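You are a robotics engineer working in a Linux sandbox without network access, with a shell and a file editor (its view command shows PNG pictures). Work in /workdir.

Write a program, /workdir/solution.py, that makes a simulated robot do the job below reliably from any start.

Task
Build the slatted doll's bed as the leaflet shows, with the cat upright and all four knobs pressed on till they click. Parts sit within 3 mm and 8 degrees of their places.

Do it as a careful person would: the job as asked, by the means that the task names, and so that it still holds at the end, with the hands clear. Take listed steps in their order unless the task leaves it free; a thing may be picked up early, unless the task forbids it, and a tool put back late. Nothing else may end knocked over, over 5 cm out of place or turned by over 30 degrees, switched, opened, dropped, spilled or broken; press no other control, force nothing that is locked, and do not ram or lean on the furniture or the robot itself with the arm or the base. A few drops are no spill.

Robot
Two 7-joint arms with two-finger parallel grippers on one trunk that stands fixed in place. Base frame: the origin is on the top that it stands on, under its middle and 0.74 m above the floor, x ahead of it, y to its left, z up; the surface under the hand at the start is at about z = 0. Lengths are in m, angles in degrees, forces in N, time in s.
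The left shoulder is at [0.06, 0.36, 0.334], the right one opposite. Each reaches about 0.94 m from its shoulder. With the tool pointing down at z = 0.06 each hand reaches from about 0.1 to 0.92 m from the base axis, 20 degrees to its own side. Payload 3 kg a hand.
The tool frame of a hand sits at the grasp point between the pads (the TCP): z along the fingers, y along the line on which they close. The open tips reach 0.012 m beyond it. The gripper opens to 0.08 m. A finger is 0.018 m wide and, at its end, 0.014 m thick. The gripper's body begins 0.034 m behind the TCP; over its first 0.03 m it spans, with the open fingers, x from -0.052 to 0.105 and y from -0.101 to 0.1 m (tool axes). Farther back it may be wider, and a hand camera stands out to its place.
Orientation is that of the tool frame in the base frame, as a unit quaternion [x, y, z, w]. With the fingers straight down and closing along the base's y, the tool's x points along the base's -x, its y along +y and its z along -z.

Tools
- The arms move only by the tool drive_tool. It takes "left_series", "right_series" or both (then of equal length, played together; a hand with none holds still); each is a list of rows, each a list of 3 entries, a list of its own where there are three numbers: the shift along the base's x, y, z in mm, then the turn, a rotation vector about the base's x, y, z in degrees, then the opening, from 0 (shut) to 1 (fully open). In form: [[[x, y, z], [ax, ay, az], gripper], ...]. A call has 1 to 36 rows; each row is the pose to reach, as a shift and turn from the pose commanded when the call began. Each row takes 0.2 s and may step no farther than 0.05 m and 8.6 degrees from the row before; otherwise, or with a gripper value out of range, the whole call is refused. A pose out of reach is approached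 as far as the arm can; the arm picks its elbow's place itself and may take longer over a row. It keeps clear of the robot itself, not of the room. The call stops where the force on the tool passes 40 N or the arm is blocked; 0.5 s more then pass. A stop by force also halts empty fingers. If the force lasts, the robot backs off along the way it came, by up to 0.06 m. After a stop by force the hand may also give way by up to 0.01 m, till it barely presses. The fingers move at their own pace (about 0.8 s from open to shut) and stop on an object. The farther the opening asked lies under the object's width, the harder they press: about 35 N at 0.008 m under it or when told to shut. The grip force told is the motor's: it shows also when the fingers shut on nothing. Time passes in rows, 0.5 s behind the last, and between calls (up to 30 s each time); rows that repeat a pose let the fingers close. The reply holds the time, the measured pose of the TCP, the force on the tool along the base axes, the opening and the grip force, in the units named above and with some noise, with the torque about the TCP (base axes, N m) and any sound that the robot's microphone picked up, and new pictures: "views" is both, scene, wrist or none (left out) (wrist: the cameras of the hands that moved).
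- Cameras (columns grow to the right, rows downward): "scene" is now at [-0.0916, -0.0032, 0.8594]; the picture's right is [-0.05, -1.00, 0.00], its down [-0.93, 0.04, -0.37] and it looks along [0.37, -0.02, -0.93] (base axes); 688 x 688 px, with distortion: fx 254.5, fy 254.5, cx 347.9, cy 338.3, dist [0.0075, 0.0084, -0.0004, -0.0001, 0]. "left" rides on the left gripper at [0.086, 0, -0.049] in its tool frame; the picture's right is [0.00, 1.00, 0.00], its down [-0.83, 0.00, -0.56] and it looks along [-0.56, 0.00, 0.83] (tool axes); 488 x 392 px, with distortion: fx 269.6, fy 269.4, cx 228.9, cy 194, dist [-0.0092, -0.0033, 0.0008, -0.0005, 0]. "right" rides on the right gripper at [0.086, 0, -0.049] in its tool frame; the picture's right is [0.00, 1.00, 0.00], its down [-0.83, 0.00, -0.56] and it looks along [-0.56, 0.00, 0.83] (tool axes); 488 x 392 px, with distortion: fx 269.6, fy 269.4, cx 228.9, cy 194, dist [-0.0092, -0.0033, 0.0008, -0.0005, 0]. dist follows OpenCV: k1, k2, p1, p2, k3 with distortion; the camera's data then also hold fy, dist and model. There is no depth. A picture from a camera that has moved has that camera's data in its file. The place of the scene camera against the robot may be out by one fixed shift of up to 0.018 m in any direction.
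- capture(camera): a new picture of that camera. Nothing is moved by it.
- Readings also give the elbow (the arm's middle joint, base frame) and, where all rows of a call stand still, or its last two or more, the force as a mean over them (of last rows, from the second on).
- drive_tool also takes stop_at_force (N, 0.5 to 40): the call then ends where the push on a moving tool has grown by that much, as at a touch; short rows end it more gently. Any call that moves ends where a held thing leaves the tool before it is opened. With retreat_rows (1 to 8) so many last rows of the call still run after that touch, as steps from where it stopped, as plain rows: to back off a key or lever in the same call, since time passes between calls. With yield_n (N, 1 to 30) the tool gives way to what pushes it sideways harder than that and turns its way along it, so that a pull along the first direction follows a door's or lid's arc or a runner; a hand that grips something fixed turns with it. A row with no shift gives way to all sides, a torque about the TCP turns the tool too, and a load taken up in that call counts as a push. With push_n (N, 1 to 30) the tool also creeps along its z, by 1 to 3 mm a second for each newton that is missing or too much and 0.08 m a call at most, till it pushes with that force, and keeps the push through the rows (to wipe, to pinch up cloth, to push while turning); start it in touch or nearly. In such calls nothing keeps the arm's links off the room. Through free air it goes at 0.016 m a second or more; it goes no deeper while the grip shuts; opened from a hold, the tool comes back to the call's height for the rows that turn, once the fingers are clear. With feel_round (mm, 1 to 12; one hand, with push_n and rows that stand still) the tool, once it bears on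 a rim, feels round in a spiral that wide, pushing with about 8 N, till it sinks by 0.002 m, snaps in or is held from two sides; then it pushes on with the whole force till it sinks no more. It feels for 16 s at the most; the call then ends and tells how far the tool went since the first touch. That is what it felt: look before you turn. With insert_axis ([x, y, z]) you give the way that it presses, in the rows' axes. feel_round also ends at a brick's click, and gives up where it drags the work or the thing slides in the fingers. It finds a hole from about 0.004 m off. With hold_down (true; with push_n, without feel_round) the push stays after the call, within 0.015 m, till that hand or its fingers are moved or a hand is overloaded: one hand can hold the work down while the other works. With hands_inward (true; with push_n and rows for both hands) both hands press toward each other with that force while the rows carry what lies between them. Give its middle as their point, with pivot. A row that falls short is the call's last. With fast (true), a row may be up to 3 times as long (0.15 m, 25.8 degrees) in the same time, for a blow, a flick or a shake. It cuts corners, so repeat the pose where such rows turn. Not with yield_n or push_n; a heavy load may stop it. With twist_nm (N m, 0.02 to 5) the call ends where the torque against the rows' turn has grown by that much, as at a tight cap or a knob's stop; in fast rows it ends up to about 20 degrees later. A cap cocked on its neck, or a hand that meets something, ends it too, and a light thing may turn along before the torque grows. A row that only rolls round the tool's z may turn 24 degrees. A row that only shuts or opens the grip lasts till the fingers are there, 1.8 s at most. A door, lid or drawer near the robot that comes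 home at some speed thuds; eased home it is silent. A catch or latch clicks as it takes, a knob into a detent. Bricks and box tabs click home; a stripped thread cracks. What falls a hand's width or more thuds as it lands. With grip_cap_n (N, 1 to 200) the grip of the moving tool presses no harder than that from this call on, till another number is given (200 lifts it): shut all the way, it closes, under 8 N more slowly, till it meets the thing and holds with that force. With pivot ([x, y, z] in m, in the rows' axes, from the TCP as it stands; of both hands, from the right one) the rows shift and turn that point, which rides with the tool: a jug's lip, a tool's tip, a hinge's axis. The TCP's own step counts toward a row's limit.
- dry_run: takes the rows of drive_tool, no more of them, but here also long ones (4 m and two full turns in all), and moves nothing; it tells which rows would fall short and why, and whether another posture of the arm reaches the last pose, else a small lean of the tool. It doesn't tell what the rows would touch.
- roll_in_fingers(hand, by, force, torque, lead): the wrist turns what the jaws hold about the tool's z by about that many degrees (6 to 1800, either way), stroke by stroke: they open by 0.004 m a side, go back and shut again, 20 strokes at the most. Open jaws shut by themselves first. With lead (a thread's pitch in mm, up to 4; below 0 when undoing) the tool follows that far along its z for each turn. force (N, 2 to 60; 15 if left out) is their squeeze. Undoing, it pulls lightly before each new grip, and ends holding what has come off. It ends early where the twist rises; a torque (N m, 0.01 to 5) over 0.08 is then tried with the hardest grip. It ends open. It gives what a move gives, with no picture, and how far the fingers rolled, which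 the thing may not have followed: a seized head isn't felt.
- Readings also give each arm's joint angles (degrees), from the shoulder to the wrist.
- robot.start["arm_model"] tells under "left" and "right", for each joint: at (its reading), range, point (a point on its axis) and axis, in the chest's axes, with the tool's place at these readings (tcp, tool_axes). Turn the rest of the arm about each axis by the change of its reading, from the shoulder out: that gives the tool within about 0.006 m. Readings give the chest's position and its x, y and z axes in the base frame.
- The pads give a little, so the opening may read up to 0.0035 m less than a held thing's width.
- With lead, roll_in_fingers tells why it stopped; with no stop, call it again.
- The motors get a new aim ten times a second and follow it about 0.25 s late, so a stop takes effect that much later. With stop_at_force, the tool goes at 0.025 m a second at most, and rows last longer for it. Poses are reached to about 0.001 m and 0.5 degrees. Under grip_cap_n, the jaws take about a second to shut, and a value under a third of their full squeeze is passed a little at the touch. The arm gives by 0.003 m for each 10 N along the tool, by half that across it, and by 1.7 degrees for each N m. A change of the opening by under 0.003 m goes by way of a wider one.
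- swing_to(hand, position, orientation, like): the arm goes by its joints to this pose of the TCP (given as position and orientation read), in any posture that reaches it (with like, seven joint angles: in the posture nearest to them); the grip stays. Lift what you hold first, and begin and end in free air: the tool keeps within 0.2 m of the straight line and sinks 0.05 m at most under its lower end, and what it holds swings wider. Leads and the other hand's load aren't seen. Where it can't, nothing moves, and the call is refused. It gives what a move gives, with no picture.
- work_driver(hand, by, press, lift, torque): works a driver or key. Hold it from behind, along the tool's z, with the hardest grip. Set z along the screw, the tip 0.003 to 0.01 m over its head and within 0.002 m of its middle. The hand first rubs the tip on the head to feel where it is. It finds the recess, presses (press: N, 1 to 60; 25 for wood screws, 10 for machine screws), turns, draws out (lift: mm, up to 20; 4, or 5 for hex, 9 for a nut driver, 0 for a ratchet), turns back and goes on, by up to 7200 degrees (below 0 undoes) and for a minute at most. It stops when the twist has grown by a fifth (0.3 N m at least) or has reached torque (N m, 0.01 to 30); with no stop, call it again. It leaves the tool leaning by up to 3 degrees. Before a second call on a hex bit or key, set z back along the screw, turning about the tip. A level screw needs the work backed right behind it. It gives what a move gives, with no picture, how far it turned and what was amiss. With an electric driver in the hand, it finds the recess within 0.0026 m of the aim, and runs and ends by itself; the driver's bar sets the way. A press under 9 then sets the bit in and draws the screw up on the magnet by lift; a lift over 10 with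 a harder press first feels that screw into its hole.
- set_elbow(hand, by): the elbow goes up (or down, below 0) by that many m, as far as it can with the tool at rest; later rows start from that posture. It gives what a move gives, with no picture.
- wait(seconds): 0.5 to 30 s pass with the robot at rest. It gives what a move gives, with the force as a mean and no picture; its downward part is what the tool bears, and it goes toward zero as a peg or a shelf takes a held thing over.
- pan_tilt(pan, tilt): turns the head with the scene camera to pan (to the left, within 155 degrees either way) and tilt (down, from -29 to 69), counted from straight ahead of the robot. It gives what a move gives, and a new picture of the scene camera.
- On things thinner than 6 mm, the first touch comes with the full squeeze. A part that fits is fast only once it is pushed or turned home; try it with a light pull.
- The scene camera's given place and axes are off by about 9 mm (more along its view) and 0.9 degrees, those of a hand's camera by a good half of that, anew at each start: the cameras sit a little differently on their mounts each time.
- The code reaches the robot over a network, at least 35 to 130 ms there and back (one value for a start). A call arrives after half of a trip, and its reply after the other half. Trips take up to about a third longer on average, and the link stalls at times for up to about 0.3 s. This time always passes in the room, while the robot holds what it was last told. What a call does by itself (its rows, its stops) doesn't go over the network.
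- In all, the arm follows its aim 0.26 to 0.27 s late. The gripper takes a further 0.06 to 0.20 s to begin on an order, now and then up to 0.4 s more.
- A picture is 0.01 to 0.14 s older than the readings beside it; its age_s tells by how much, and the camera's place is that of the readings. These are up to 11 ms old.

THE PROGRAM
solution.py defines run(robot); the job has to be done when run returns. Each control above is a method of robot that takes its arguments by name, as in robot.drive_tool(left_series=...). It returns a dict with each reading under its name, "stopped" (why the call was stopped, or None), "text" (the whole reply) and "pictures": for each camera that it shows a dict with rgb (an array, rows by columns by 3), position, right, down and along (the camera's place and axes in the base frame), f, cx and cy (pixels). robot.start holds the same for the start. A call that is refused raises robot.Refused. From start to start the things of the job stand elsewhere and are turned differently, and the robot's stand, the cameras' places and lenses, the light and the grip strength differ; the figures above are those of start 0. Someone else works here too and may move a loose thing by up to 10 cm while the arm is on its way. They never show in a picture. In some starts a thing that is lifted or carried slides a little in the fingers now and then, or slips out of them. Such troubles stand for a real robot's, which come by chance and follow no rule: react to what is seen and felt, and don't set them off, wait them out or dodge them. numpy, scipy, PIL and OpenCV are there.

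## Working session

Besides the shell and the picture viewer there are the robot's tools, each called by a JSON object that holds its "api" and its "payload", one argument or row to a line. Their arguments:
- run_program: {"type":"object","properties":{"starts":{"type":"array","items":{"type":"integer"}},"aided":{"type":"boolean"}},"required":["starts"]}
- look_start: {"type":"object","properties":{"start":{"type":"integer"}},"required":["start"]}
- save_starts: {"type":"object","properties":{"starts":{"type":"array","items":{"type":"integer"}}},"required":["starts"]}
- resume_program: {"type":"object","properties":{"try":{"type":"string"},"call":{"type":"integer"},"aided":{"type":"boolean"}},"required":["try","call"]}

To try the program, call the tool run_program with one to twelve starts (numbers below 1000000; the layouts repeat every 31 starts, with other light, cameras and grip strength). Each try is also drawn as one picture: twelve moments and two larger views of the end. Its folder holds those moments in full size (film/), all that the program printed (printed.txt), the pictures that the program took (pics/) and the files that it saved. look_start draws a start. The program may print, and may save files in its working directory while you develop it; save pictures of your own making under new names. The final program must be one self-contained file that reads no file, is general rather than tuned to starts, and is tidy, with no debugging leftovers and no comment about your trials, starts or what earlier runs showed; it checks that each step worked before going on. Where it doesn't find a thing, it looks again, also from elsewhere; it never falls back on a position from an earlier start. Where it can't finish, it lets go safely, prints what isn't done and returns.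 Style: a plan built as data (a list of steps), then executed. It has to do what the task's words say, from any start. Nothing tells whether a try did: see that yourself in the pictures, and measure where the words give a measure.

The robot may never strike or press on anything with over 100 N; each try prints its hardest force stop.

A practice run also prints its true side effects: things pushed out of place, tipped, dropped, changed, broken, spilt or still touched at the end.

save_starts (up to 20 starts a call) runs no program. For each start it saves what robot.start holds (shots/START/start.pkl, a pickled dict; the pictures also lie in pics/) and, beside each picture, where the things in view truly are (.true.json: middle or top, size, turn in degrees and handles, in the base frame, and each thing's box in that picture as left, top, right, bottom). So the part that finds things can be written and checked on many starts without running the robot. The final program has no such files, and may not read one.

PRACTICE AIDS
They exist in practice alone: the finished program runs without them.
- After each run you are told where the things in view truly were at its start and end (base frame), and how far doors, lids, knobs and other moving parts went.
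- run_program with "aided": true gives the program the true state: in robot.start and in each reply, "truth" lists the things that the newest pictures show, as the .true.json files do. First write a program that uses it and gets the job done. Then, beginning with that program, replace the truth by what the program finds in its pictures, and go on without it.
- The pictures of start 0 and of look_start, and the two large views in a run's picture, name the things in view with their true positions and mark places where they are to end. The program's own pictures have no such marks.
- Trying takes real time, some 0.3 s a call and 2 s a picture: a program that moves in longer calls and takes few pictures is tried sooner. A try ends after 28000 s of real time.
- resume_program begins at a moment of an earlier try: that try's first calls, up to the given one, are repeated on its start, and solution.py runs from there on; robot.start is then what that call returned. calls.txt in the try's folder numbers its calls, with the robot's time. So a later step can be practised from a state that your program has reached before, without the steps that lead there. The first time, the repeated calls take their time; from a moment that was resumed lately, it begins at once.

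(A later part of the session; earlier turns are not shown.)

```bash
cd /workdir; cat src/j_bench.py src/k_grasp.py
```

```text
# ---------------------------------------------------------------- what is known of the work top

KIT = {PANEL: 1, TALL_POST: 2, SLAT: 4, HEAD_RAIL: 1, LATH: 5, FOOT_RAIL: 1, SHORT_POST: 2, CAP: 2, BALL: 2}
UNSEEN = box((-400, -2000, 0), (1200, 2000, 150)) + box((500, -2000, 0), (1200, 2000, 290))
SEATED_SPREAD = (0.0005, 0.001, 0.003, 0.03, 0.005, 0.005)
LEVEL_TOLERANCE = 0.0028


def is_within(point, region):
    return bool(((region[0] < point[:2]) & (point[:2] < region[1])).all())


class Thing:
    """A thing at a pose. One that stands in a socket of the holder can't be turned much against it. A loose part
    is free once it is known not to get shut in. A held one has an origin, and is askew if it sits badly in the hand."""

    def __init__(self, kind, at, in_holder=False):
        self.kind, self.at, self.in_holder = kind, at, in_holder
        self.is_free, self.is_askew, self.origin = False, False, None

    def followed(self, views, blockers, reach):
        """Its pose as the pictures show it, if it is still about where it was, and how well they bear that out."""
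        can_turn = self.kind is PANEL or not self.in_holder
        return follow(views, self.kind, self.at, blockers, reach, 4.0 * can_turn, EXPECTED)

    @property
    def boxes(self):
        return self.kind.shape.boxes.moved(self.at)

    @property
    def middle(self):
        return apply(self.at, self.kind.shape.middle)


class Bench:
    """The frame with the parts built into it (posed in its axes), the loose parts, those that are held or missed,
    and all else on the table: clutter, which may yet turn out to be a part, and what is foreign to the job."""

    def __init__(self):
        self.frame, self.holder, self.holder_home, self.leaflets = None, None, None, []
        self.built, self.loose, self.missed, self.clutter, self.foreign = [], [], [], Boxes(), UNSEEN
        self.held = dict.fromkeys(HANDS)

    def things(self):
        return [thing for thing in [self.frame, self.holder] + self.leaflets + self.loose + self.built if thing]

    def known(self, *left_out):
        def boxes(things):
            return joined(thing.boxes for thing in things if thing and thing not in left_out)

        standing = boxes([self.frame, self.holder] + self.leaflets + self.loose)
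        return standing + boxes(self.built).moved(self.frame.at) if self.frame else standing

    def obstacles(self, *left_out):
        return self.known(*left_out) + self.clutter + self.foreign

    def riders(self, thing):
        """A thing and the parts that go along when it is slid."""
        if thing is self.frame:
            return [thing] + self.built + [part for part in self.loose if rest_height(part.kind, part.at) > 0.03]
        return [thing] + [part for part in self.loose if part.in_holder and thing is self.holder]

    def is_covered(self, part):
        """Whether something reaches over a loose part, so that lifting it would lift that too."""
        others = self.known(part)
        lifted = part.boxes.moved([shift(z=height) for height in (0.01, 0.02, 0.03, 0.04)])
        return gaps(lifted, others[gaps(others, part.boxes) > 0]).min() < -0.001

    def slid(self, thing, offset):
        """The bench as it would be with a thing slid over the table."""
        def then(other):
            return Thing(other.kind, shift(*offset) @ other.at, other.in_holder) if other in self.riders(thing) else other

        bench = copy.copy(self)
        bench.frame, bench.holder, bench.loose = then(self.frame), then(self.holder), [then(part) for part in self.loose]
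        return bench

    def parts(self, kind):
        return [part for part in self.loose if part.kind is kind]

    def open_seats(self, step):
        return [seat for seat in step.seats if all(part.at is not seat for part in self.built)]

    def lacking(self, kind):
        return KIT[kind] - sum(part.kind is kind for part in self.built + self.loose + list(self.held.values()) if part)

    def is_complete(self):
        return not any(self.lacking(kind) for kind in KIT)

    def miss(self, part):
        self.loose.remove(part)
        self.missed.append(part)

    def find_holder(self, views):
        """The holder is taken the way round in which its sockets hold the most."""
        def filled(at):
            return sum(paint_share(views, kind, at @ socket, Boxes())[0] for kind in SOCKETS for socket in SOCKETS[kind])

        guesses = sum(proposals(views, HOLDER, HOLDER.rests[0], WHOLE_TABLE, self.known(), 3), [])
        if guesses:
            at = max(guesses, key=filled)
            content = joined(kind.shape.boxes.moved(at @ socket) for kind in SOCKETS for socket in SOCKETS[kind])
            at, score = follow(views, HOLDER, at, self.known() + content, 0.012, 5.0)
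            print('holder', round(score, 2), round(filled(at), 1)) if VERBOSE else 0  #DEV
            self.holder = Thing(HOLDER, at) if score > 0.3 else None
            self.holder_home = apply(at, HOLDER.shape.middle)

    def find_in_holder(self, views):
        expected = [Thing(kind, self.holder.at @ socket, True) for kind in SOCKETS for socket in SOCKETS[kind] if self.holder]
        for part in expected:
            others = self.known() + joined(other.boxes for other in expected if other is not part)
            if self.lacking(part.kind) and all(np.linalg.norm(part.middle - o.middle) > 0.02 for o in self.loose):
                at, score = part.followed(views, others, 0.003)
                print(part.kind.name, round(score, 2), (at - part.at)[:2, 3] * 1e3) if VERBOSE else 0  #DEV
                if score > LIKELY:
                    self.loose.append(Thing(part.kind, at, True))

    def find_loose(self, views, kind, region=WHOLE_TABLE):
        """Adds the parts of a kind that are lacking, as far as the pictures show them."""
        if self.lacking(kind):
            found = find(views, kind, self.known() + self.foreign, region, self.lacking(kind))
            print(kind.name, [(round(float(s), 2), round(a[2, 2])) for s, a in found]) if VERBOSE else 0  #DEV
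            self.loose += [Thing(kind, right_way_up(views, kind, at, self.known())) for _, at in found]

    def find_fallen(self, views, kind, region):
        """The same from pictures taken all round a region, in which parts may also lie on other things."""
        while self.lacking(kind):
            blockers = self.known() + self.foreign
            found = find(views, kind, blockers, region, least=0.0)
            found += [part.followed(views, blockers, 0.004)[::-1] for part in self.missed if part.kind is kind
                      and is_within(part.middle, region) and gaps(kind.shape.cores.moved(part.at), blockers).min() > -0.003]
            if all(score < 0.7 for score, _ in found):
                same_paint = self.known(*(thing for thing in self.things() if thing.kind.paint != kind.paint))
                found.append(find_tumbled(views, kind, blockers, same_paint, region))
            score, at = max(found, key=lambda item: item[0])
            note("  fallen", kind.name, np.round([s for s, _ in found], 2), "" if at is None else (apply(at, kind.shape.middle).round(3), at[2, :3].round(2)))  #DEV
            if score < LIKELY:
                return
            self.loose.append(Thing(kind, right_way_up(views, kind, at, blockers)))

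    def fit_at_seat(self, views, part, spread, trust=EXPECTED):
        """A built part's pose in these pictures, how sure that is, and how far its corners are off their level."""
        shape, seat, blockers = part.kind.shape, self.frame.at @ part.at, self.known(part)
        upright = pose(apply(seat, shape.middle), seat[:3, [1, 2, 0]])
        starts = (seat, search(views, shape, seat, blockers, 0.008, 3.0, plane=upright)[0])
        at, score = max((follow_freely(views, part.kind, start, blockers, spread, trust) for start in starts),
                        key=lambda found: found[1])
        note(" | %.2f" % score, (apply(inverse(seat) @ at, shape.middle) / MM - shape.middle / MM).round(1), "%.1f" % (np.abs(apply(at - seat, shape.corners)[:, 2]).max() / MM), end="")  #DEV
        return at, score, np.abs(apply(at - seat, shape.corners)[:, 2]).max()

    def find_seated(self, views, step):
        """Counts a part as built in that was lacking, or taken for loose, but sits in one of a step's open seats."""
        for seat in () if step.joint.clicks else self.open_seats(step):
            part, at, rest = Thing(step.kind, seat), self.frame.at @ seat, copy.copy(self)
            rest.loose = [other for other in self.loose if other.kind is not step.kind
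                          or np.linalg.norm(other.middle - apply(at, step.kind.shape.middle)) > 0.02]
            some = best_views(views, step.kind, at, rest.known()) if rest.lacking(step.kind) else []
            if len(some) > 1:
                note("\n  seated?", step.kind.name, end="")  #DEV
                _, score, off = rest.fit_at_seat(some, part, SEATED_SPREAD, UNEXPECTED)
                if score > 0.5 and off < LEVEL_TOLERANCE:
                    self.loose, self.built = rest.loose, self.built + [part]

    def update(self, views, region):
        """Brings up to date what these pictures show of a region. Parts that are no longer there are missed."""
        for thing in filter(None, [self.frame, self.holder] + self.loose):
            others = self.known(thing)
            painted, shown = paint_share(views, thing.kind, thing.at, others)
            if shown < 1.5 or not is_within(thing.middle, region):
                continue
            at, score = thing.followed(views, others, 0.004)
            if score > LIKELY:
                change = at @ inverse(thing.at)
                for rider in self.riders(thing) if thing is self.holder else [thing]:
                    rider.at = change @ rider.at
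            elif thing.kind not in KIT:
                note("  moved", thing.kind.name, round(score, 2))  #DEV
                self.find_again(views, thing, region)
            elif score < 0.3 and painted < 0.5 and thing in self.loose:
                note("  gone", thing.kind.name, round(score, 2), thing.middle.round(3))  #DEV
                self.miss(thing)
        self.find_in_holder(views)

    def find_again(self, views, thing, region):
        """Finds the frame or the holder after it was moved, taking it that it wasn't turned end for end."""
        others = joined(other.boxes for other in self.leaflets + self.loose if not other.in_holder)
        for _, at in find(views, thing.kind, others, region, least=0.3):
            thing.at = at if (at[:2, 0] @ thing.at[:2, 0]) > 0 else at @ turn("z", 180)
            if thing is self.holder:
                self.loose = [part for part in self.loose if not part.in_holder]

    def sort_clutter(self):
        """Forgets the clutter that has turned out to be a part. Once all parts are known, the rest is foreign."""
        self.clutter = self.clutter[gaps(self.clutter, joined(part.boxes for part in self.loose)) > 0]
        if self.is_complete():
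            self.clutter, self.foreign, self.missed = Boxes(), self.foreign + self.clutter, []

    def take_stock(self, views):
        self.leaflets, self.foreign = [Thing(LEAFLET, at) for at in find_leaflets(views)], Boxes()
        self.find_holder(views)
        self.find_in_holder(views)
        for kind in KIT:
            self.find_loose(views, kind)
        parts = joined(part.boxes for part in self.loose + [self.frame])
        self.leaflets = [leaflet for leaflet in self.leaflets if gaps(leaflet.boxes, parts).min() > -0.01]
        self.clutter = find_clutter(views, self.known())
        self.sort_clutter()


# ---------------------------------------------------------------- choosing grips

HOLDS = {LATH: ((0, 0), (0, 2)), SLAT: ((0, 0), (0, 1)), PANEL: ((0, 0), (0, 2)), TALL_POST: ((1, 0),),
         SHORT_POST: ((1, 0),), HEAD_RAIL: ((0, 0), (0, 2)), FOOT_RAIL: ((0, 0), (0, 2)), BALL: ((1, 0),), CAP: ((0, 0),)}
ROUND_CONTACT = {BALL: box((-13, -2, 19), (13, 2, 23)), CAP: box((-12, -2, 0), (12, 2, 14.2))}
STEEPEST_LEAN = 66.0
FINGER_GAPS = (0.008, 0.005, 0.003, 0.0017)
COST_LIMIT = 40.0


class Grips:
    """Ways to hold a part: the tool's poses in its axes, the widths between the pads, and how poor each hold is."""

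    def __init__(self, tools, widths, costs):
        self.tools, self.widths, self.costs = np.reshape(tools, (-1, 4, 4)), np.atleast_1d(widths), np.atleast_1d(costs)

    def __add__(self, other):
        return Grips(*(np.concatenate([getattr(self, name), getattr(other, name)]) for name in ("tools", "widths", "costs")))


def face_grips(kind, piece, axis):
    """The grips that close on one piece of a part along one of its axes."""
    contact = ROUND_CONTACT.get(kind, kind.shape.boxes[piece])
    middle, half, plane = contact.where[0, :3, 3], contact.half[0], [k for k in range(3) if k != axis]
    lines = []
    for k in range(3):
        step = np.clip(half[k] / 6, 0.0015, 0.008)
        count = int((half[k] + 0.006) / step) if k in plane else 0
        lines.append(np.arange(-count, count + 1) * step)
    spots = np.stack(np.meshgrid(*lines), -1).reshape(-1, 3)
    closing, first = np.eye(3)[axis], -np.eye(3)[plane[1]]
    tools, overlaps, offsets = [], [], []
    for spin in axes_about(axis, np.radians(np.arange(0, 360, 15))):
        axes = spin @ np.array([np.cross(closing, first), closing, first]).T
        pad = (PAD - PAD_MIDDLE) @ axes.T
        touch = np.clip((half[plane] - np.abs(spots[:, None, plane] + pad[:, plane])) / MM + 0.5, 0, 1).prod(2)
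        tools += [pose(middle + spot - axes @ PAD_MIDDLE, axes) for spot in spots]
        overlaps.append(touch.sum(1))
        offsets.append(np.linalg.norm(touch @ pad, axis=1) / np.maximum(touch.sum(1), 1))
    tools, overlap, offset = np.array(tools), np.concatenate(overlaps), np.concatenate(offsets)
    share = overlap / overlap.max()
    keep = share > 0.36
    keep[keep] = room_at(tools[keep], PALM, kind.shape.boxes, 0.004) > 0.002
    aside = np.linalg.norm((tools[:, :3, 3] + tools[:, :3, :3] @ PAD_MIDDLE)[:, :2], axis=1)
    costs = 5 * (1 - share) ** 2 + 40 * np.maximum(0, 0.52 - share) + (offset / 0.008) ** 2 + aside / 0.01 + 2.0 * (axis != 0)
    return Grips(tools[keep], np.full(keep.sum(), 2 * half[axis]), costs[keep])


@functools.cache
def grips_of(kind):
    faces = [face_grips(kind, piece, axis) for piece, axis in HOLDS[kind]]
    return sum(faces[1:], faces[0])


@functools.cache
def rough_grips_of(kind):
    """The same, and for bars the grips across two edges: good enough to carry a part to a better place."""
    grips, shape = grips_of(kind), kind.shape
    if kind.alike == ROUND or kind is PANEL:
        return grips
    faces = face_grips(kind, *HOLDS[kind][0])
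    pads = faces.tools[:, :3, 3] + faces.tools[:, :3, :3] @ PAD_MIDDLE - shape.middle
    centred = np.linalg.norm(np.delete(pads, shape.long_axis, 1), axis=1) < 0.004
    for cant in (-45, -28, 28, 45):
        tools = shape.rolled(cant) @ faces.tools[centred]
        grips += Grips(tools, np.ptp(shape.corners @ tools[:, :3, 1].T, axis=0) - 0.001, faces.costs[centred] + 4)
    return grips


def press_grips(part):
    """Poses, in a lying part's axes, at which the shut fingertips bear on its top."""
    body = part.boxes[part.boxes.half.prod(1).argmax()]
    top = np.append(body.where[0, :2, 3], apply(part.at, part.kind.shape.corners)[:, 2].max())
    tools, costs = [], []
    for yaw, lean, roll in itertools.product(range(0, 360, 15), (0, 15, -15, 30, -30, 45), (0, 12, -12, 24, -24)):
        axes = turn("z", yaw) @ turn("y", lean) @ turn("x", roll) @ DOWN
        tips = apply(axes, CORNERS * [0.009, 0.0145, 0] + [0, 0, 0.012])
        tools.append(inverse(part.at) @ shift(*top - tips[tips[:, 2] < tips[:, 2].min() + 1e-4].mean(0)) @ axes)
        costs.append(2.0 * (lean != 0) + 2.0 * (roll != 0))
    return Grips(tools, np.zeros(len(tools)), costs)


def is_banned(tool, banned):
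    return any(distance < 0.05 and angle < 8 for distance, angle in (apart(tool, other) for other in banned))


class Stance:
    """How an arm meets a part at a pose: the tool's pose, the grip, the part's width and how much wider it is
    for being canted, the jaws' opening, and the posture above."""

    def __init__(self, hand, at, tool, grip, width, excess, opening, above, rise):
        self.hand, self.at, self.tool, self.grip, self.width = hand, at, tool, grip, width
        self.excess, self.opening, self.above, self.rise = excess, opening, above, rise


class Site:
    """A pose at which one arm is to take up or set down a part, and what each grip costs there.

    The costs start as low guesses, one for each grip, each turn that leaves the part alike and each cant: an angle
    by which the closing pads roll a lying part about its length. They are made exact as they come into question.
    """

    def __init__(self, arm, kind, at, grips, least_rise, ease, banned=(), cants=(0,)):
        self.arm, self.kind, self.grips, self.least_rise, self.ease = arm, kind, grips, least_rise, ease
        rolls = np.array([kind.shape.rolled(cant) for cant in cants] * kind.alike)
        self.turns = np.repeat(at @ kind.likenesses, len(cants), 0)
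        self.tools = self.turns @ rolls @ grips.tools[:, None]
        cants = np.radians(np.abs(np.tile(cants, kind.alike)))
        self.excess = grips.widths[:, None] * (0.8 * np.sin(cants) + np.cos(cants) - 1)
        self.top = apply(at, kind.shape.corners)[:, 2].max()
        self.costs = np.full(self.tools.shape[:2], np.inf)
        self.openings, self.stances = np.zeros(self.costs.shape), {}
        lean = np.degrees(np.arccos(np.clip(-self.tools[..., 2, 2], -1, 1)))
        slope = np.abs(self.tools[..., 2, :3])
        lowest = self.tools[..., 2, 3] - slope @ [0.009, 0.02, 0.012] - slope[..., 1] * grips.widths[:, None] / 2
        usable = (lean < STEEPEST_LEAN) & (slope[..., 1] < 0.6) & (lowest > 0.0012)
        usable &= from_shoulder(arm.hand, self.tools) > LEAST_REACH
        extra = ((lean / 25) ** 2 + 12 * slope[..., 1] + (cants / 0.17) ** 2
                 + np.maximum(0, CROWDED - from_shoulder(OTHER[arm.hand], self.tools)) / 0.015)
        self.family = np.full(self.costs.shape, -1)
        keys = np.concatenate([self.tools[usable][:, :3, 1:3].reshape(-1, 6) * 20, self.tools[usable][:, :3, 3] / 0.06
                               - apply(at, kind.shape.middle) / 0.06], 1)
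        self.family[usable] = np.unique(keys.round().astype(int), axis=0, return_inverse=True)[1].ravel()
        self.efforts = np.full(self.family.max() + 1, np.inf)
        for k in range(len(self.efforts)):
            members = self.family == k
            tool = self.tools[members][(grips.costs[:, None] + 0 * lean)[members].argmin()]
            if not is_banned(tool, banned):
                self.efforts[k] = strain(postures(arm.hand, tool, 6.0)).min(initial=np.inf)
                self.costs[members] = self.efforts[k] + extra[members]

    def rises(self, tools):
        return np.maximum(self.least_rise, self.top + 0.03 - tools[..., 2, 3])

    def check_room(self, cells):
        """Finds the widest opening that is free on the way down, for several grips at once."""
        tools, widths = self.tools[cells], self.grips.widths[cells[0]] + self.excess[cells]
        sweep = np.repeat(tools[:, None], 4, 1)
        sweep[..., 2, 3] += self.rises(tools)[:, None] * [0, 0.2, 0.55, 1]
        around = self.arm.things[self.arm.things.where[:, 2, 3] > -0.1] + self.arm.foreign + PEDESTALS
        free = np.minimum(room_at(sweep, PALM + WRIST.grown(0.005), self.arm.things, 0.013) - 0.002,
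                          room_at(sweep, PALM + WRIST, self.arm.body, 0.013) - BODY_MARGIN + 0.004)
        best = np.full(len(tools), -1.0)
        for gap, width in itertools.product(FINGER_GAPS, np.unique(widths)):
            some = (widths == width) & (free > 0) & (best < min(gap, self.ease)) & (width + 2 * gap <= 0.08)
            if some.any():
                room = room_at(sweep[some], finger_boxes(width + 2 * gap), around, 0.013)
                least = np.minimum(np.minimum(room, gap), free[some])
                better = np.nonzero(some)[0][least > best[some]]
                self.openings[cells[0][better], cells[1][better]] = width + 2 * gap
                best[some] = np.maximum(best[some], least)
        self.costs[cells] += np.where(best > 0.2 * self.ease, 4 * np.maximum(0, 1 - best / self.ease) ** 2, np.inf)

    def check_arm(self, cell):
        """Finds the arm's postures for one grip. Their strain counts for the grips that are much the same, too."""
        tool, rise, family = self.tools[cell], float(self.rises(self.tools[cell])), self.family[cell]
        joints = self.arm.posture(tool, limit=22.0)[0]
        column = None if joints is None else self.arm.column(tool, joints, (0, 0, rise))
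        more = np.inf if column is None else max(0, strain(np.array(column)).max() - self.efforts[family])
        self.costs[self.family == family] += more
        self.efforts[family] += more
        if column is not None:
            self.stances[cell] = Stance(self.arm.hand, self.turns[cell[1]], tool, self.grips.tools[cell[0]],
                                        self.grips.widths[cell[0]], self.excess[cell], self.openings[cell], column[-1], rise)


def best_stances(sites, limit=30.0, extra=0.0):
    """The cost of the best grip that serves at all these sites, and its stance at each; or no stances."""
    grips = sites[0].grips
    while True:
        totals = grips.costs + extra + sum(site.costs.min(1) for site in sites)
        order = np.argsort(totals)[:min(40, (totals < limit).sum())]
        if not len(order):
            return np.inf, None
        cells = [(int(order[0]), int(site.costs[order[0]].argmin())) for site in sites]
        rough = next((site for site, cell in zip(sites, cells) if not site.openings[cell]), None)
        unsure = next(((site, cell) for site, cell in zip(sites, cells) if cell not in site.stances), None)
        if rough:
            turns = rough.costs[order].argmin(1)
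            new = rough.openings[order, turns] == 0
            rough.check_room((order[new], turns[new]))
        elif unsure:
            unsure[0].check_arm(unsure[1])
        else:
            return float(totals[order[0]]), [site.stances[cell] for site, cell in zip(sites, cells)]
```

```bash
cd /workdir; cat src/m_meet.py src/m_route.py
```

```text
# ---------------------------------------------------------------- where two hands meet, to turn a part over

DRAWN_BACK = 0.09
MEETING_PLACES = np.array([shift(x, 0, z) @ turn("x", tilt) @ turn("y", swing) for x, z in ((0.4, 0.34), (0.48, 0.42))
                           for tilt in (0, -25, 25) for swing in range(0, 360, 30)])


def varied(site, most=12):
    """The best stances at a site that differ clearly in their grips, as (cost, stance)."""
    tools, extra, found = site.grips.tools, np.zeros(len(site.grips.costs)), []
    while len(found) < most:
        cost, stances = best_stances([site], COST_LIMIT / 2, extra)
        if not stances:
            break
        grip = stances[0].grip
        is_near = np.linalg.norm(tools[:, :3, 3] - grip[:3, 3], axis=1) < 0.014
        extra[is_near & (tools[:, :3, 2] @ grip[:3, 2] > 0.8) & (np.abs(tools[:, :3, 1] @ grip[:3, 1]) > 0.8)] = np.inf
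        found.append((cost, stances[0]))
    return found


def can_meet(one, two, relative):
    """Whether two hands keep clear of each other, shut or open, as either comes up to the part or draws back."""
    backs = np.array([shift(z=back) for back in (0, 0.015, 0.035, 0.06)])
    sweep = np.concatenate([backs @ relative, relative @ np.linalg.inv(backs)])
    tips = [finger_boxes(stance.width) + finger_boxes(stance.width + 2 * FINGER_GAPS[0]) for stance in (one, two)]
    palm = (PALM + WRIST).grown(0.007)
    return room_at(sweep, tips[1] + palm, tips[0] + palm).min() > 0.002


def meeting(obstacles, banned, kind, one, two, relative):
    """The easiest stances in free air for two hands with the grips of these stances, the second at a pose in the
    axes of the first; and their strain."""
    own = {one.hand: np.eye(4), two.hand: relative}
    across = unit(own["right"][:3, 2] - own["left"][:3, 2])
    ahead = unit(np.cross(own["right"][:3, 2] + own["left"][:3, 2] + (0.001, 0, 0), across))
    poses = MEETING_PLACES @ pose(axes=[ahead, across, np.cross(ahead, across)]) @ shift(*-relative[:3, 3] / 2)
    costs = np.array([sum(strain(postures(hand, at @ own[hand], 6.0)).min(initial=np.inf) for hand in HANDS) for at in poses])
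    for k in np.argsort(costs)[:min(10, (costs < COST_LIMIT).sum())]:
        other, stances = parked_boxes(two.hand), []
        for stance in (one, two):
            tool, opening = poses[k] @ own[stance.hand], min(0.08, stance.width + 2 * FINGER_GAPS[0])
            arm = Arm(stance.hand, obstacles, other, opening, kind.shape.boxes.moved(inverse(stance.grip)))
            joints = arm.posture(tool, limit=22.0)[0]
            column = None if joints is None else arm.column(tool, joints, -DRAWN_BACK * tool[:3, 2])
            if column is None or arm.hand_room(tool)[0][0] < 0.025 or is_banned(tool, banned[stance.hand]):
                break
            stances.append(Stance(stance.hand, tool @ inverse(stance.grip), tool, stance.grip, stance.width, 0.0,
                                  opening, column[-1], DRAWN_BACK))
            other = arm_boxes(stance.hand, joints)
        if len(stances) == 2:
            return costs[k], stances
    return np.inf, None


# ---------------------------------------------------------------- which part goes where next, and by which hand

HOVER = 0.014
AT_REST, IN_SEAT = 0.004, 0.0015
HARD = 25.0
CANTS = (0, -4, 4, -8, 8)
DRAGS = {FRAME: (0.03, 0.06, 0.1, 0.15), HOLDER: (0.02, 0.03, 0.041)}
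PART_DRAGS = (0.012, 0.025, 0.05, 0.08, 0.12, 0.17)
HOLDER_LEEWAY = 0.042


class Move:
    """A part's way in one hand: from a stance at it to a stance at a seat, or at a resting place on the table.
    Without a target it is only taken up, and where it goes is planned afterwards. At a meeting it changes hands."""

    def __init__(self, cost, part, source, target=None, seat=None, place=None, meeting=None):
        self.cost, self.part, self.source, self.target, self.seat, self.place = cost, part, source, target, seat, place
        self.meeting = meeting


class Drag:
    """A thing's slide over the table: by a grip on a part that is stuck in it, or with the fingertips on its top."""

    def __init__(self, cost, thing, offset, handle, stance):
        self.cost, self.thing, self.offset, self.handle, self.stance = cost, thing, offset, handle, stance


def cost_of(move):
    return move.cost if move else COST_LIMIT + 20


def relay_cost(part):
    """What it counts against a way that the part is put down on it. Thin parts hardly stand on their own."""
    return 25.0 if part.kind in (PANEL, SLAT) else 5.0


class Router:
    """Plans moves on the bench as it is at one moment, each for one arm while the other is parked."""

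    def __init__(self, bench, banned):
        self.bench, self.banned, self.sites = bench, banned, {}

    def after(self, steps, *kept):
        """The router for the bench as it will be once these steps are done, but for some parts kept loose."""
        bench, kinds = copy.copy(self.bench), [step.kind for step in steps]
        bench.built = bench.built + [Thing(step.kind, seat) for step in steps for seat in self.bench.open_seats(step)]
        bench.loose = [part for part in bench.loose if part.kind not in kinds or part in kept]
        return Router(bench, self.banned)

    def site(self, key, hand, kind, at, rise, ease, left_out, grips, cants=(0,)):
        if (key, hand, grips) not in self.sites:
            arm = Arm(hand, self.bench.obstacles(*left_out), parked_boxes(OTHER[hand]))
            self.sites[key, hand, grips] = Site(arm, kind, at, grips or grips_of(kind), rise, ease, self.banned[hand], cants)
        return self.sites[key, hand, grips]

    def at_rest(self, hand, part, *left_out, grips=None):
        can_roll = (part in self.bench.loose and grips is None and part.kind.alike < ROUND and part.kind is not PANEL
                    and abs(part.at[2, part.kind.shape.long_axis]) < 0.9)
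        site = self.site(part, hand, part.kind, part.at, 0.04, AT_REST, (part,) + left_out, grips, CANTS if can_roll else (0,))
        if grips is None and part in self.bench.loose and self.bench.is_covered(part):
            site.costs[:] = np.inf
        return site

    def at_seat(self, hand, step, seat, grips=None):
        there = [part for part in self.bench.built if part.at is seat]
        return self.site(id(seat), hand, step.kind, self.bench.frame.at @ seat, step.joint.depth + HOVER, IN_SEAT, there, grips)

    def at_built(self, hand, part):
        return self.site(part, hand, part.kind, self.bench.frame.at @ part.at, 0.04, IN_SEAT, [part], None)

    def hold_on(self, part):
        """The best stance for a grip on a part that is built in, or None."""
        found = [best_stances([self.at_built(hand, part)], COST_LIMIT) for hand in HANDS]
        stances = min(found, key=lambda item: item[0])[1]
        return stances and stances[0]

    def can_take(self, part):
        return any(best_stances([self.at_rest(hand, part)], COST_LIMIT / 2)[1] for hand in HANDS)

    def straight(self, step, part, seats, *left_out):
        """The cheapest move that takes a part straight to one of these seats, or None."""
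        best = None
        for hand, seat in itertools.product(HANDS, seats):
            cost, stances = best_stances([self.at_rest(hand, part, *left_out), self.at_seat(hand, step, seat)],
                                         min(COST_LIMIT, cost_of(best)))
            best = Move(cost, part, *stances, seat) if stances else best
        return best

    def resting_places(self, part, most=10):
        """For each way a part can rest, poses on the table that have much room round them and lie well for both
        arms. The best come first."""
        kind, places = part.kind, []
        grid = np.array([shift(x, y) for x in np.arange(0.14, 0.58, 0.025) for y in np.arange(-0.6, 0.75, 0.025)])
        around = self.bench.obstacles(part) + MAST + PEDESTALS
        tall = around[around.where[:, 2, 3] + around.half[:, 2] > 0.035].grown(0.025)
        for number, rest in enumerate(kind.rests):
            centred, found, kept = shift(*-apply(rest, kind.shape.middle)[:2]) @ rest, [], []
            for yaw in range(0, 360 // kind.alike if abs(rest[2, 2]) > 0.9 else 360, 45):
                poses = grid @ turn("z", yaw) @ centred
                room = room_at(poses, kind.shape.boxes, around + tall, 0.05)
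                costs = np.linalg.norm(grid[:, :2, 3] - [0.36, 0], axis=1) - 10 * room + 0.25 * number
                found += list(zip(costs[room > 0.015], poses[room > 0.015]))
            for cost, at in sorted(found, key=lambda item: item[0]):
                if all(distance > 0.1 or angle > 30 for distance, angle in (apart(at, other) for _, other in kept)):
                    kept.append((cost, at))
                    if len(kept) == most:
                        break
            places += kept
        return [Thing(kind, at) for _, at in sorted(places, key=lambda item: item[0])]

    def relay(self, step, part, later):
        """The cheapest move of a part to a resting place from which, by that later router, it gets to a seat."""
        hands = [hand for hand in HANDS if best_stances([self.at_rest(hand, part)], COST_LIMIT)[1]]
        moves = []
        for place in self.resting_places(part) if hands else ():
            for hand in hands:
                cost, stances = best_stances([self.at_rest(hand, part), self.at_rest(hand, place, part)], COST_LIMIT)
                onward = stances and later.straight(step, place, self.bench.open_seats(step), part)
                moves += [Move(cost + onward.cost, part, *stances, place=place)] if onward else []
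            if len(moves) >= 4:
                break
        return min(moves, key=cost_of, default=None)

    def handover(self, step, part):
        """The cheapest move of a part to a seat by way of the other hand, which turns it the right way up; or None."""
        kind, pairs, best = part.kind, [], None
        for hand in HANDS:
            sources = varied(self.at_rest(hand, part))
            for seat in self.bench.open_seats(step) if sources else ():
                targets = varied(self.at_seat(OTHER[hand], step, seat))
                pairs += [(8 + 0.6 * a + 1.4 * b, source, target, seat) for a, source in sources for b, target in targets]
        tries = ((*pair, inverse(pair[1].grip) @ alike @ pair[2].grip) for pair in sorted(pairs, key=lambda pair: pair[0])
                 for alike in kind.likenesses[::max(1, kind.alike // 4)])
        fitting = (item for item in tries if can_meet(item[1], item[2], item[4]))
        for cost, source, target, seat, relative in itertools.islice(fitting, 10):
            if cost < cost_of(best):
                effort, stances = meeting(self.bench.obstacles(part), self.banned, kind, source, target, relative)
                if cost + effort / 4 < cost_of(best):
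                    best = Move(cost + effort / 4, part, source, target, seat, meeting=stances)
        return best

    def pluck(self, part):
        """The cheapest move that gets a part up from where it is at all, or None."""
        found = [best_stances([self.at_rest(hand, part, grips=rough_grips_of(part.kind))], COST_LIMIT) for hand in HANDS]
        extra = COST_LIMIT * self.bench.is_covered(part)
        return min((Move(cost + extra, part, *stances) for cost, stances in found if stances), key=cost_of, default=None)

    def prospect(self, step, part):
        """What it would cost to get a part into one of a step's seats, straight or by way of the table."""
        seats = self.bench.open_seats(step)
        taking, seating = (min(best_stances([site], COST_LIMIT)[0] for site in sites) for sites in (
            [self.at_rest(hand, part) for hand in HANDS], [self.at_seat(hand, step, seat) for hand in HANDS for seat in seats]))
        if taking + seating > COST_LIMIT:
            return np.inf
        return min(cost_of(self.straight(step, part, seats)), taking + seating + 5 + relay_cost(part))

    def handles(self, thing):
        """What a thing can be dragged by, as (cost, part, stance), the cheapest first."""
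        bench, found = self.bench, []
        for hand in HANDS:
            if thing is bench.frame:
                sites = [(part, self.at_built(hand, part)) for part in bench.built if part.kind is LATH]
            elif thing is bench.holder:
                sites = [(part, self.at_rest(hand, part)) for part in bench.loose if part.in_holder and part.kind is not PANEL]
            else:
                is_low = apply(thing.at, thing.kind.shape.corners)[:, 2].max() < 0.04 and thing.kind is not BALL
                sites = [(thing, self.at_rest(hand, thing, grips=press_grips(thing)))] * is_low
            for part, site in sites:
                cost, stances = best_stances([site], COST_LIMIT / 2)
                found += [(cost + 3 * (part.kind is SLAT), part, stances[0])] if stances else []
        return sorted(found, key=lambda item: item[0])

    def drags(self, thing):
        """The drags of a thing, the shortest first, on which it and the arm keep clear of all else."""
        bench, handles = self.bench, self.handles(thing)
        riders = bench.riders(thing)
        others, load = bench.obstacles(*riders), bench.known(*(other for other in bench.things() if other not in riders))
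        around = others + MAST + PEDESTALS
        least = min(gaps(load, around).min() - 0.001, 0.004)
        for distance, angle in itertools.product(DRAGS.get(thing.kind, PART_DRAGS) if handles else (), range(0, 360, 20)):
            offset = apply(turn("z", angle), (distance, 0, 0))
            way = np.array([shift(*offset * share) for share in np.linspace(0, 1, int(distance / 0.01) + 2)])
            is_too_far = thing.kind is HOLDER and np.linalg.norm(thing.middle + offset - bench.holder_home) > HOLDER_LEEWAY
            if is_too_far or gaps(load.moved(way), around).min() < least:
                continue
            options = []
            for cost, handle, stance in handles:
                arm = Arm(stance.hand, others, parked_boxes(OTHER[stance.hand]), stance.opening)
                things, body = arm.hand_room(way @ stance.tool)
                joints = arm.posture(stance.tool, stance.above, 40.0)[0]
                if (things.min() > min(things[0] - 0.001, 0.004) and body.min() > min(body[0] - 0.001, BODY_MARGIN)
                        and joints is not None and arm.column(stance.tool, joints, offset)):
                    lever = stance.tool[:3, 3] - thing.middle
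                    cost += abs(np.cross(lever, unit(offset))[2]) / 0.01 + 2 * abs(stance.tool[:3, 0] @ unit(offset))
                    options.append(Drag(cost, thing, offset, handle, stance))
            if options:
                yield min(options, key=cost_of)

    def best_drag(self, steps, part, thing):
        """The drag of a thing that best opens a part's way into a seat of the last of the steps."""
        now, best = self.after(steps[:-1], part).prospect(steps[-1], part), None
        for drag in self.drags(thing):
            bench = self.bench.slid(drag.thing, drag.offset)
            there = bench.loose[self.bench.loose.index(part)]
            then = Router(bench, self.banned).after(steps[:-1], there).prospect(steps[-1], there)
            drag.cost = then + drag.cost / 4 + 30 * np.linalg.norm(drag.offset)
            best = drag if then < now - 5 and drag.cost < cost_of(best) else best
            if cost_of(best) < 12:
                break
        return best

    def rescue(self, steps):
        """A move or a drag for the sake of a part for a later one of these steps, which would be shut in by then."""
        bench = self.bench
        for number, step in list(enumerate(steps))[1:]:
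            for part in (part for part in bench.parts(step.kind) if not part.is_free):
                later, move = self.after(steps[:number]), None
                if part.kind is PANEL and part.in_holder:
                    if later.prospect(step, part) > COST_LIMIT / 2:
                        move = self.best_drag(steps[:number + 1], part, bench.holder)
                elif gaps(part.boxes, bench.frame.boxes, 0.2).min() < 0.13 and not later.can_take(part):
                    move = self.relay(step, part, later)
                    if not move:
                        continue
                if move:
                    return move
                part.is_free = True
        return None

    def way_out(self, step, move):
        """For a step whose next move is hard, or that has none: a drag that opens a better one, or else a part
        taken up anyhow to be put in a better place."""
        bench, parts = self.bench, self.bench.parts(step.kind)
        if not any(best_stances([self.at_seat(hand, step, seat)], COST_LIMIT / 2)[1]
                   for hand in HANDS for seat in bench.open_seats(step)):
            easiest = min(parts, key=lambda part: cost_of(self.pluck(part)))
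            return min(move, self.best_drag([step], easiest, bench.frame), key=cost_of)
        move = move or min(map(self.pluck, parts), key=cost_of)
        for part in parts:
            things = [bench.holder, bench.frame] if part.in_holder else [part, bench.holder, bench.frame]
            for thing in filter(None, things):
                if cost_of(move) > COST_LIMIT / 2 and gaps(thing.boxes, part.boxes, 0.2).min() < 0.15:
                    move = min(move, self.best_drag([step], part, thing), key=cost_of)
        return move

    def next_move(self, step):
        """The next move for a step. Parts and seats that would be harder to get at later on come first."""
        parts, seats, full = self.bench.parts(step.kind), self.bench.open_seats(step), self.after([step])
        moves = [move for move in (self.straight(step, part, seats) for part in parts) if move]
        if len(seats) == len(parts) == 2 and moves:
            pairs = [(self.straight(step, parts[i], [seats[j]]), full.straight(step, parts[1 - i], [seats[1 - j]]))
                     for i in (0, 1) for j in (0, 1)]
            moves = [min((pair for pair in pairs if pair[0]), key=lambda pair: 1.1 * pair[0].cost + cost_of(pair[1]))[0]]
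        elif len(seats) > 1 and moves:
            part = min(moves, key=lambda move: 1.2 * move.cost - cost_of(full.straight(step, move.part, seats))).part
            moves = [move for move in (self.straight(step, part, [seat]) for seat in seats) if move]
            moves = [min(moves, key=lambda move: move.cost - 0.8 * min(
                [COST_LIMIT] + [best_stances([full.at_seat(hand, step, move.seat)])[0] for hand in HANDS]))]
        if not moves or moves[0].cost > COST_LIMIT / 2:
            for part in [move.part for move in moves] or parts:
                move = self.relay(step, part, self)
                moves += [Move(move.cost + relay_cost(part), part, move.source, move.target, place=move.place)] if move else []
        if min(map(cost_of, moves), default=np.inf) > COST_LIMIT / 2:
            moves += [self.handover(step, part) for part in parts if part.at[2, 2] < 0.9]
        move = min(moves, key=cost_of, default=None)
        return move if cost_of(move) < HARD else self.way_out(step, move)

    def onward(self, hand, held, width, step):
        """The move for a part that is in the hand: to a seat of this step, if there is one, or else back into the
        holder or to the table."""
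        grips, moves = Grips(inverse(held.at), width, 0.0), []
        for seat in self.bench.open_seats(step) if step else ():
            cost, stances = best_stances([self.at_seat(hand, step, seat, grips)], COST_LIMIT)
            moves += [Move(cost, held, None, stances[0], seat)] if stances else []
        if not moves and held.origin.in_holder and (held.kind is PANEL or not held.is_askew):
            cost, stances = best_stances([self.at_rest(hand, held.origin, grips=grips)], COST_LIMIT)
            moves += [Move(cost, held, None, stances[0], place=held.origin)] if stances else []
        for place in () if moves else self.resting_places(held):
            rolls = [place.at @ held.kind.shape.rolled(cant) for cant in (0, -28, 28, -45, 45)]
            at = min(rolls, key=lambda at: np.abs((at @ held.kind.likenesses @ grips.tools[0])[:, 2, 1]).min().round(1))
            is_shaky = held.kind in (PANEL, SLAT) and at[2, 2] > 0.9
            for fall in (0, 0.005, 0.012):
                release = Thing(held.kind, shift(z=fall - rest_height(held.kind, at)) @ at)
                cost, stances = best_stances([self.at_rest(hand, release, grips=grips)], COST_LIMIT)
                if stances:
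                    moves.append(Move(cost + len(moves) / 2 + fall / MM + 5 * is_shaky, held, None, stances[0], place=place))
                    break
        return min(moves, key=cost_of, default=None)
```

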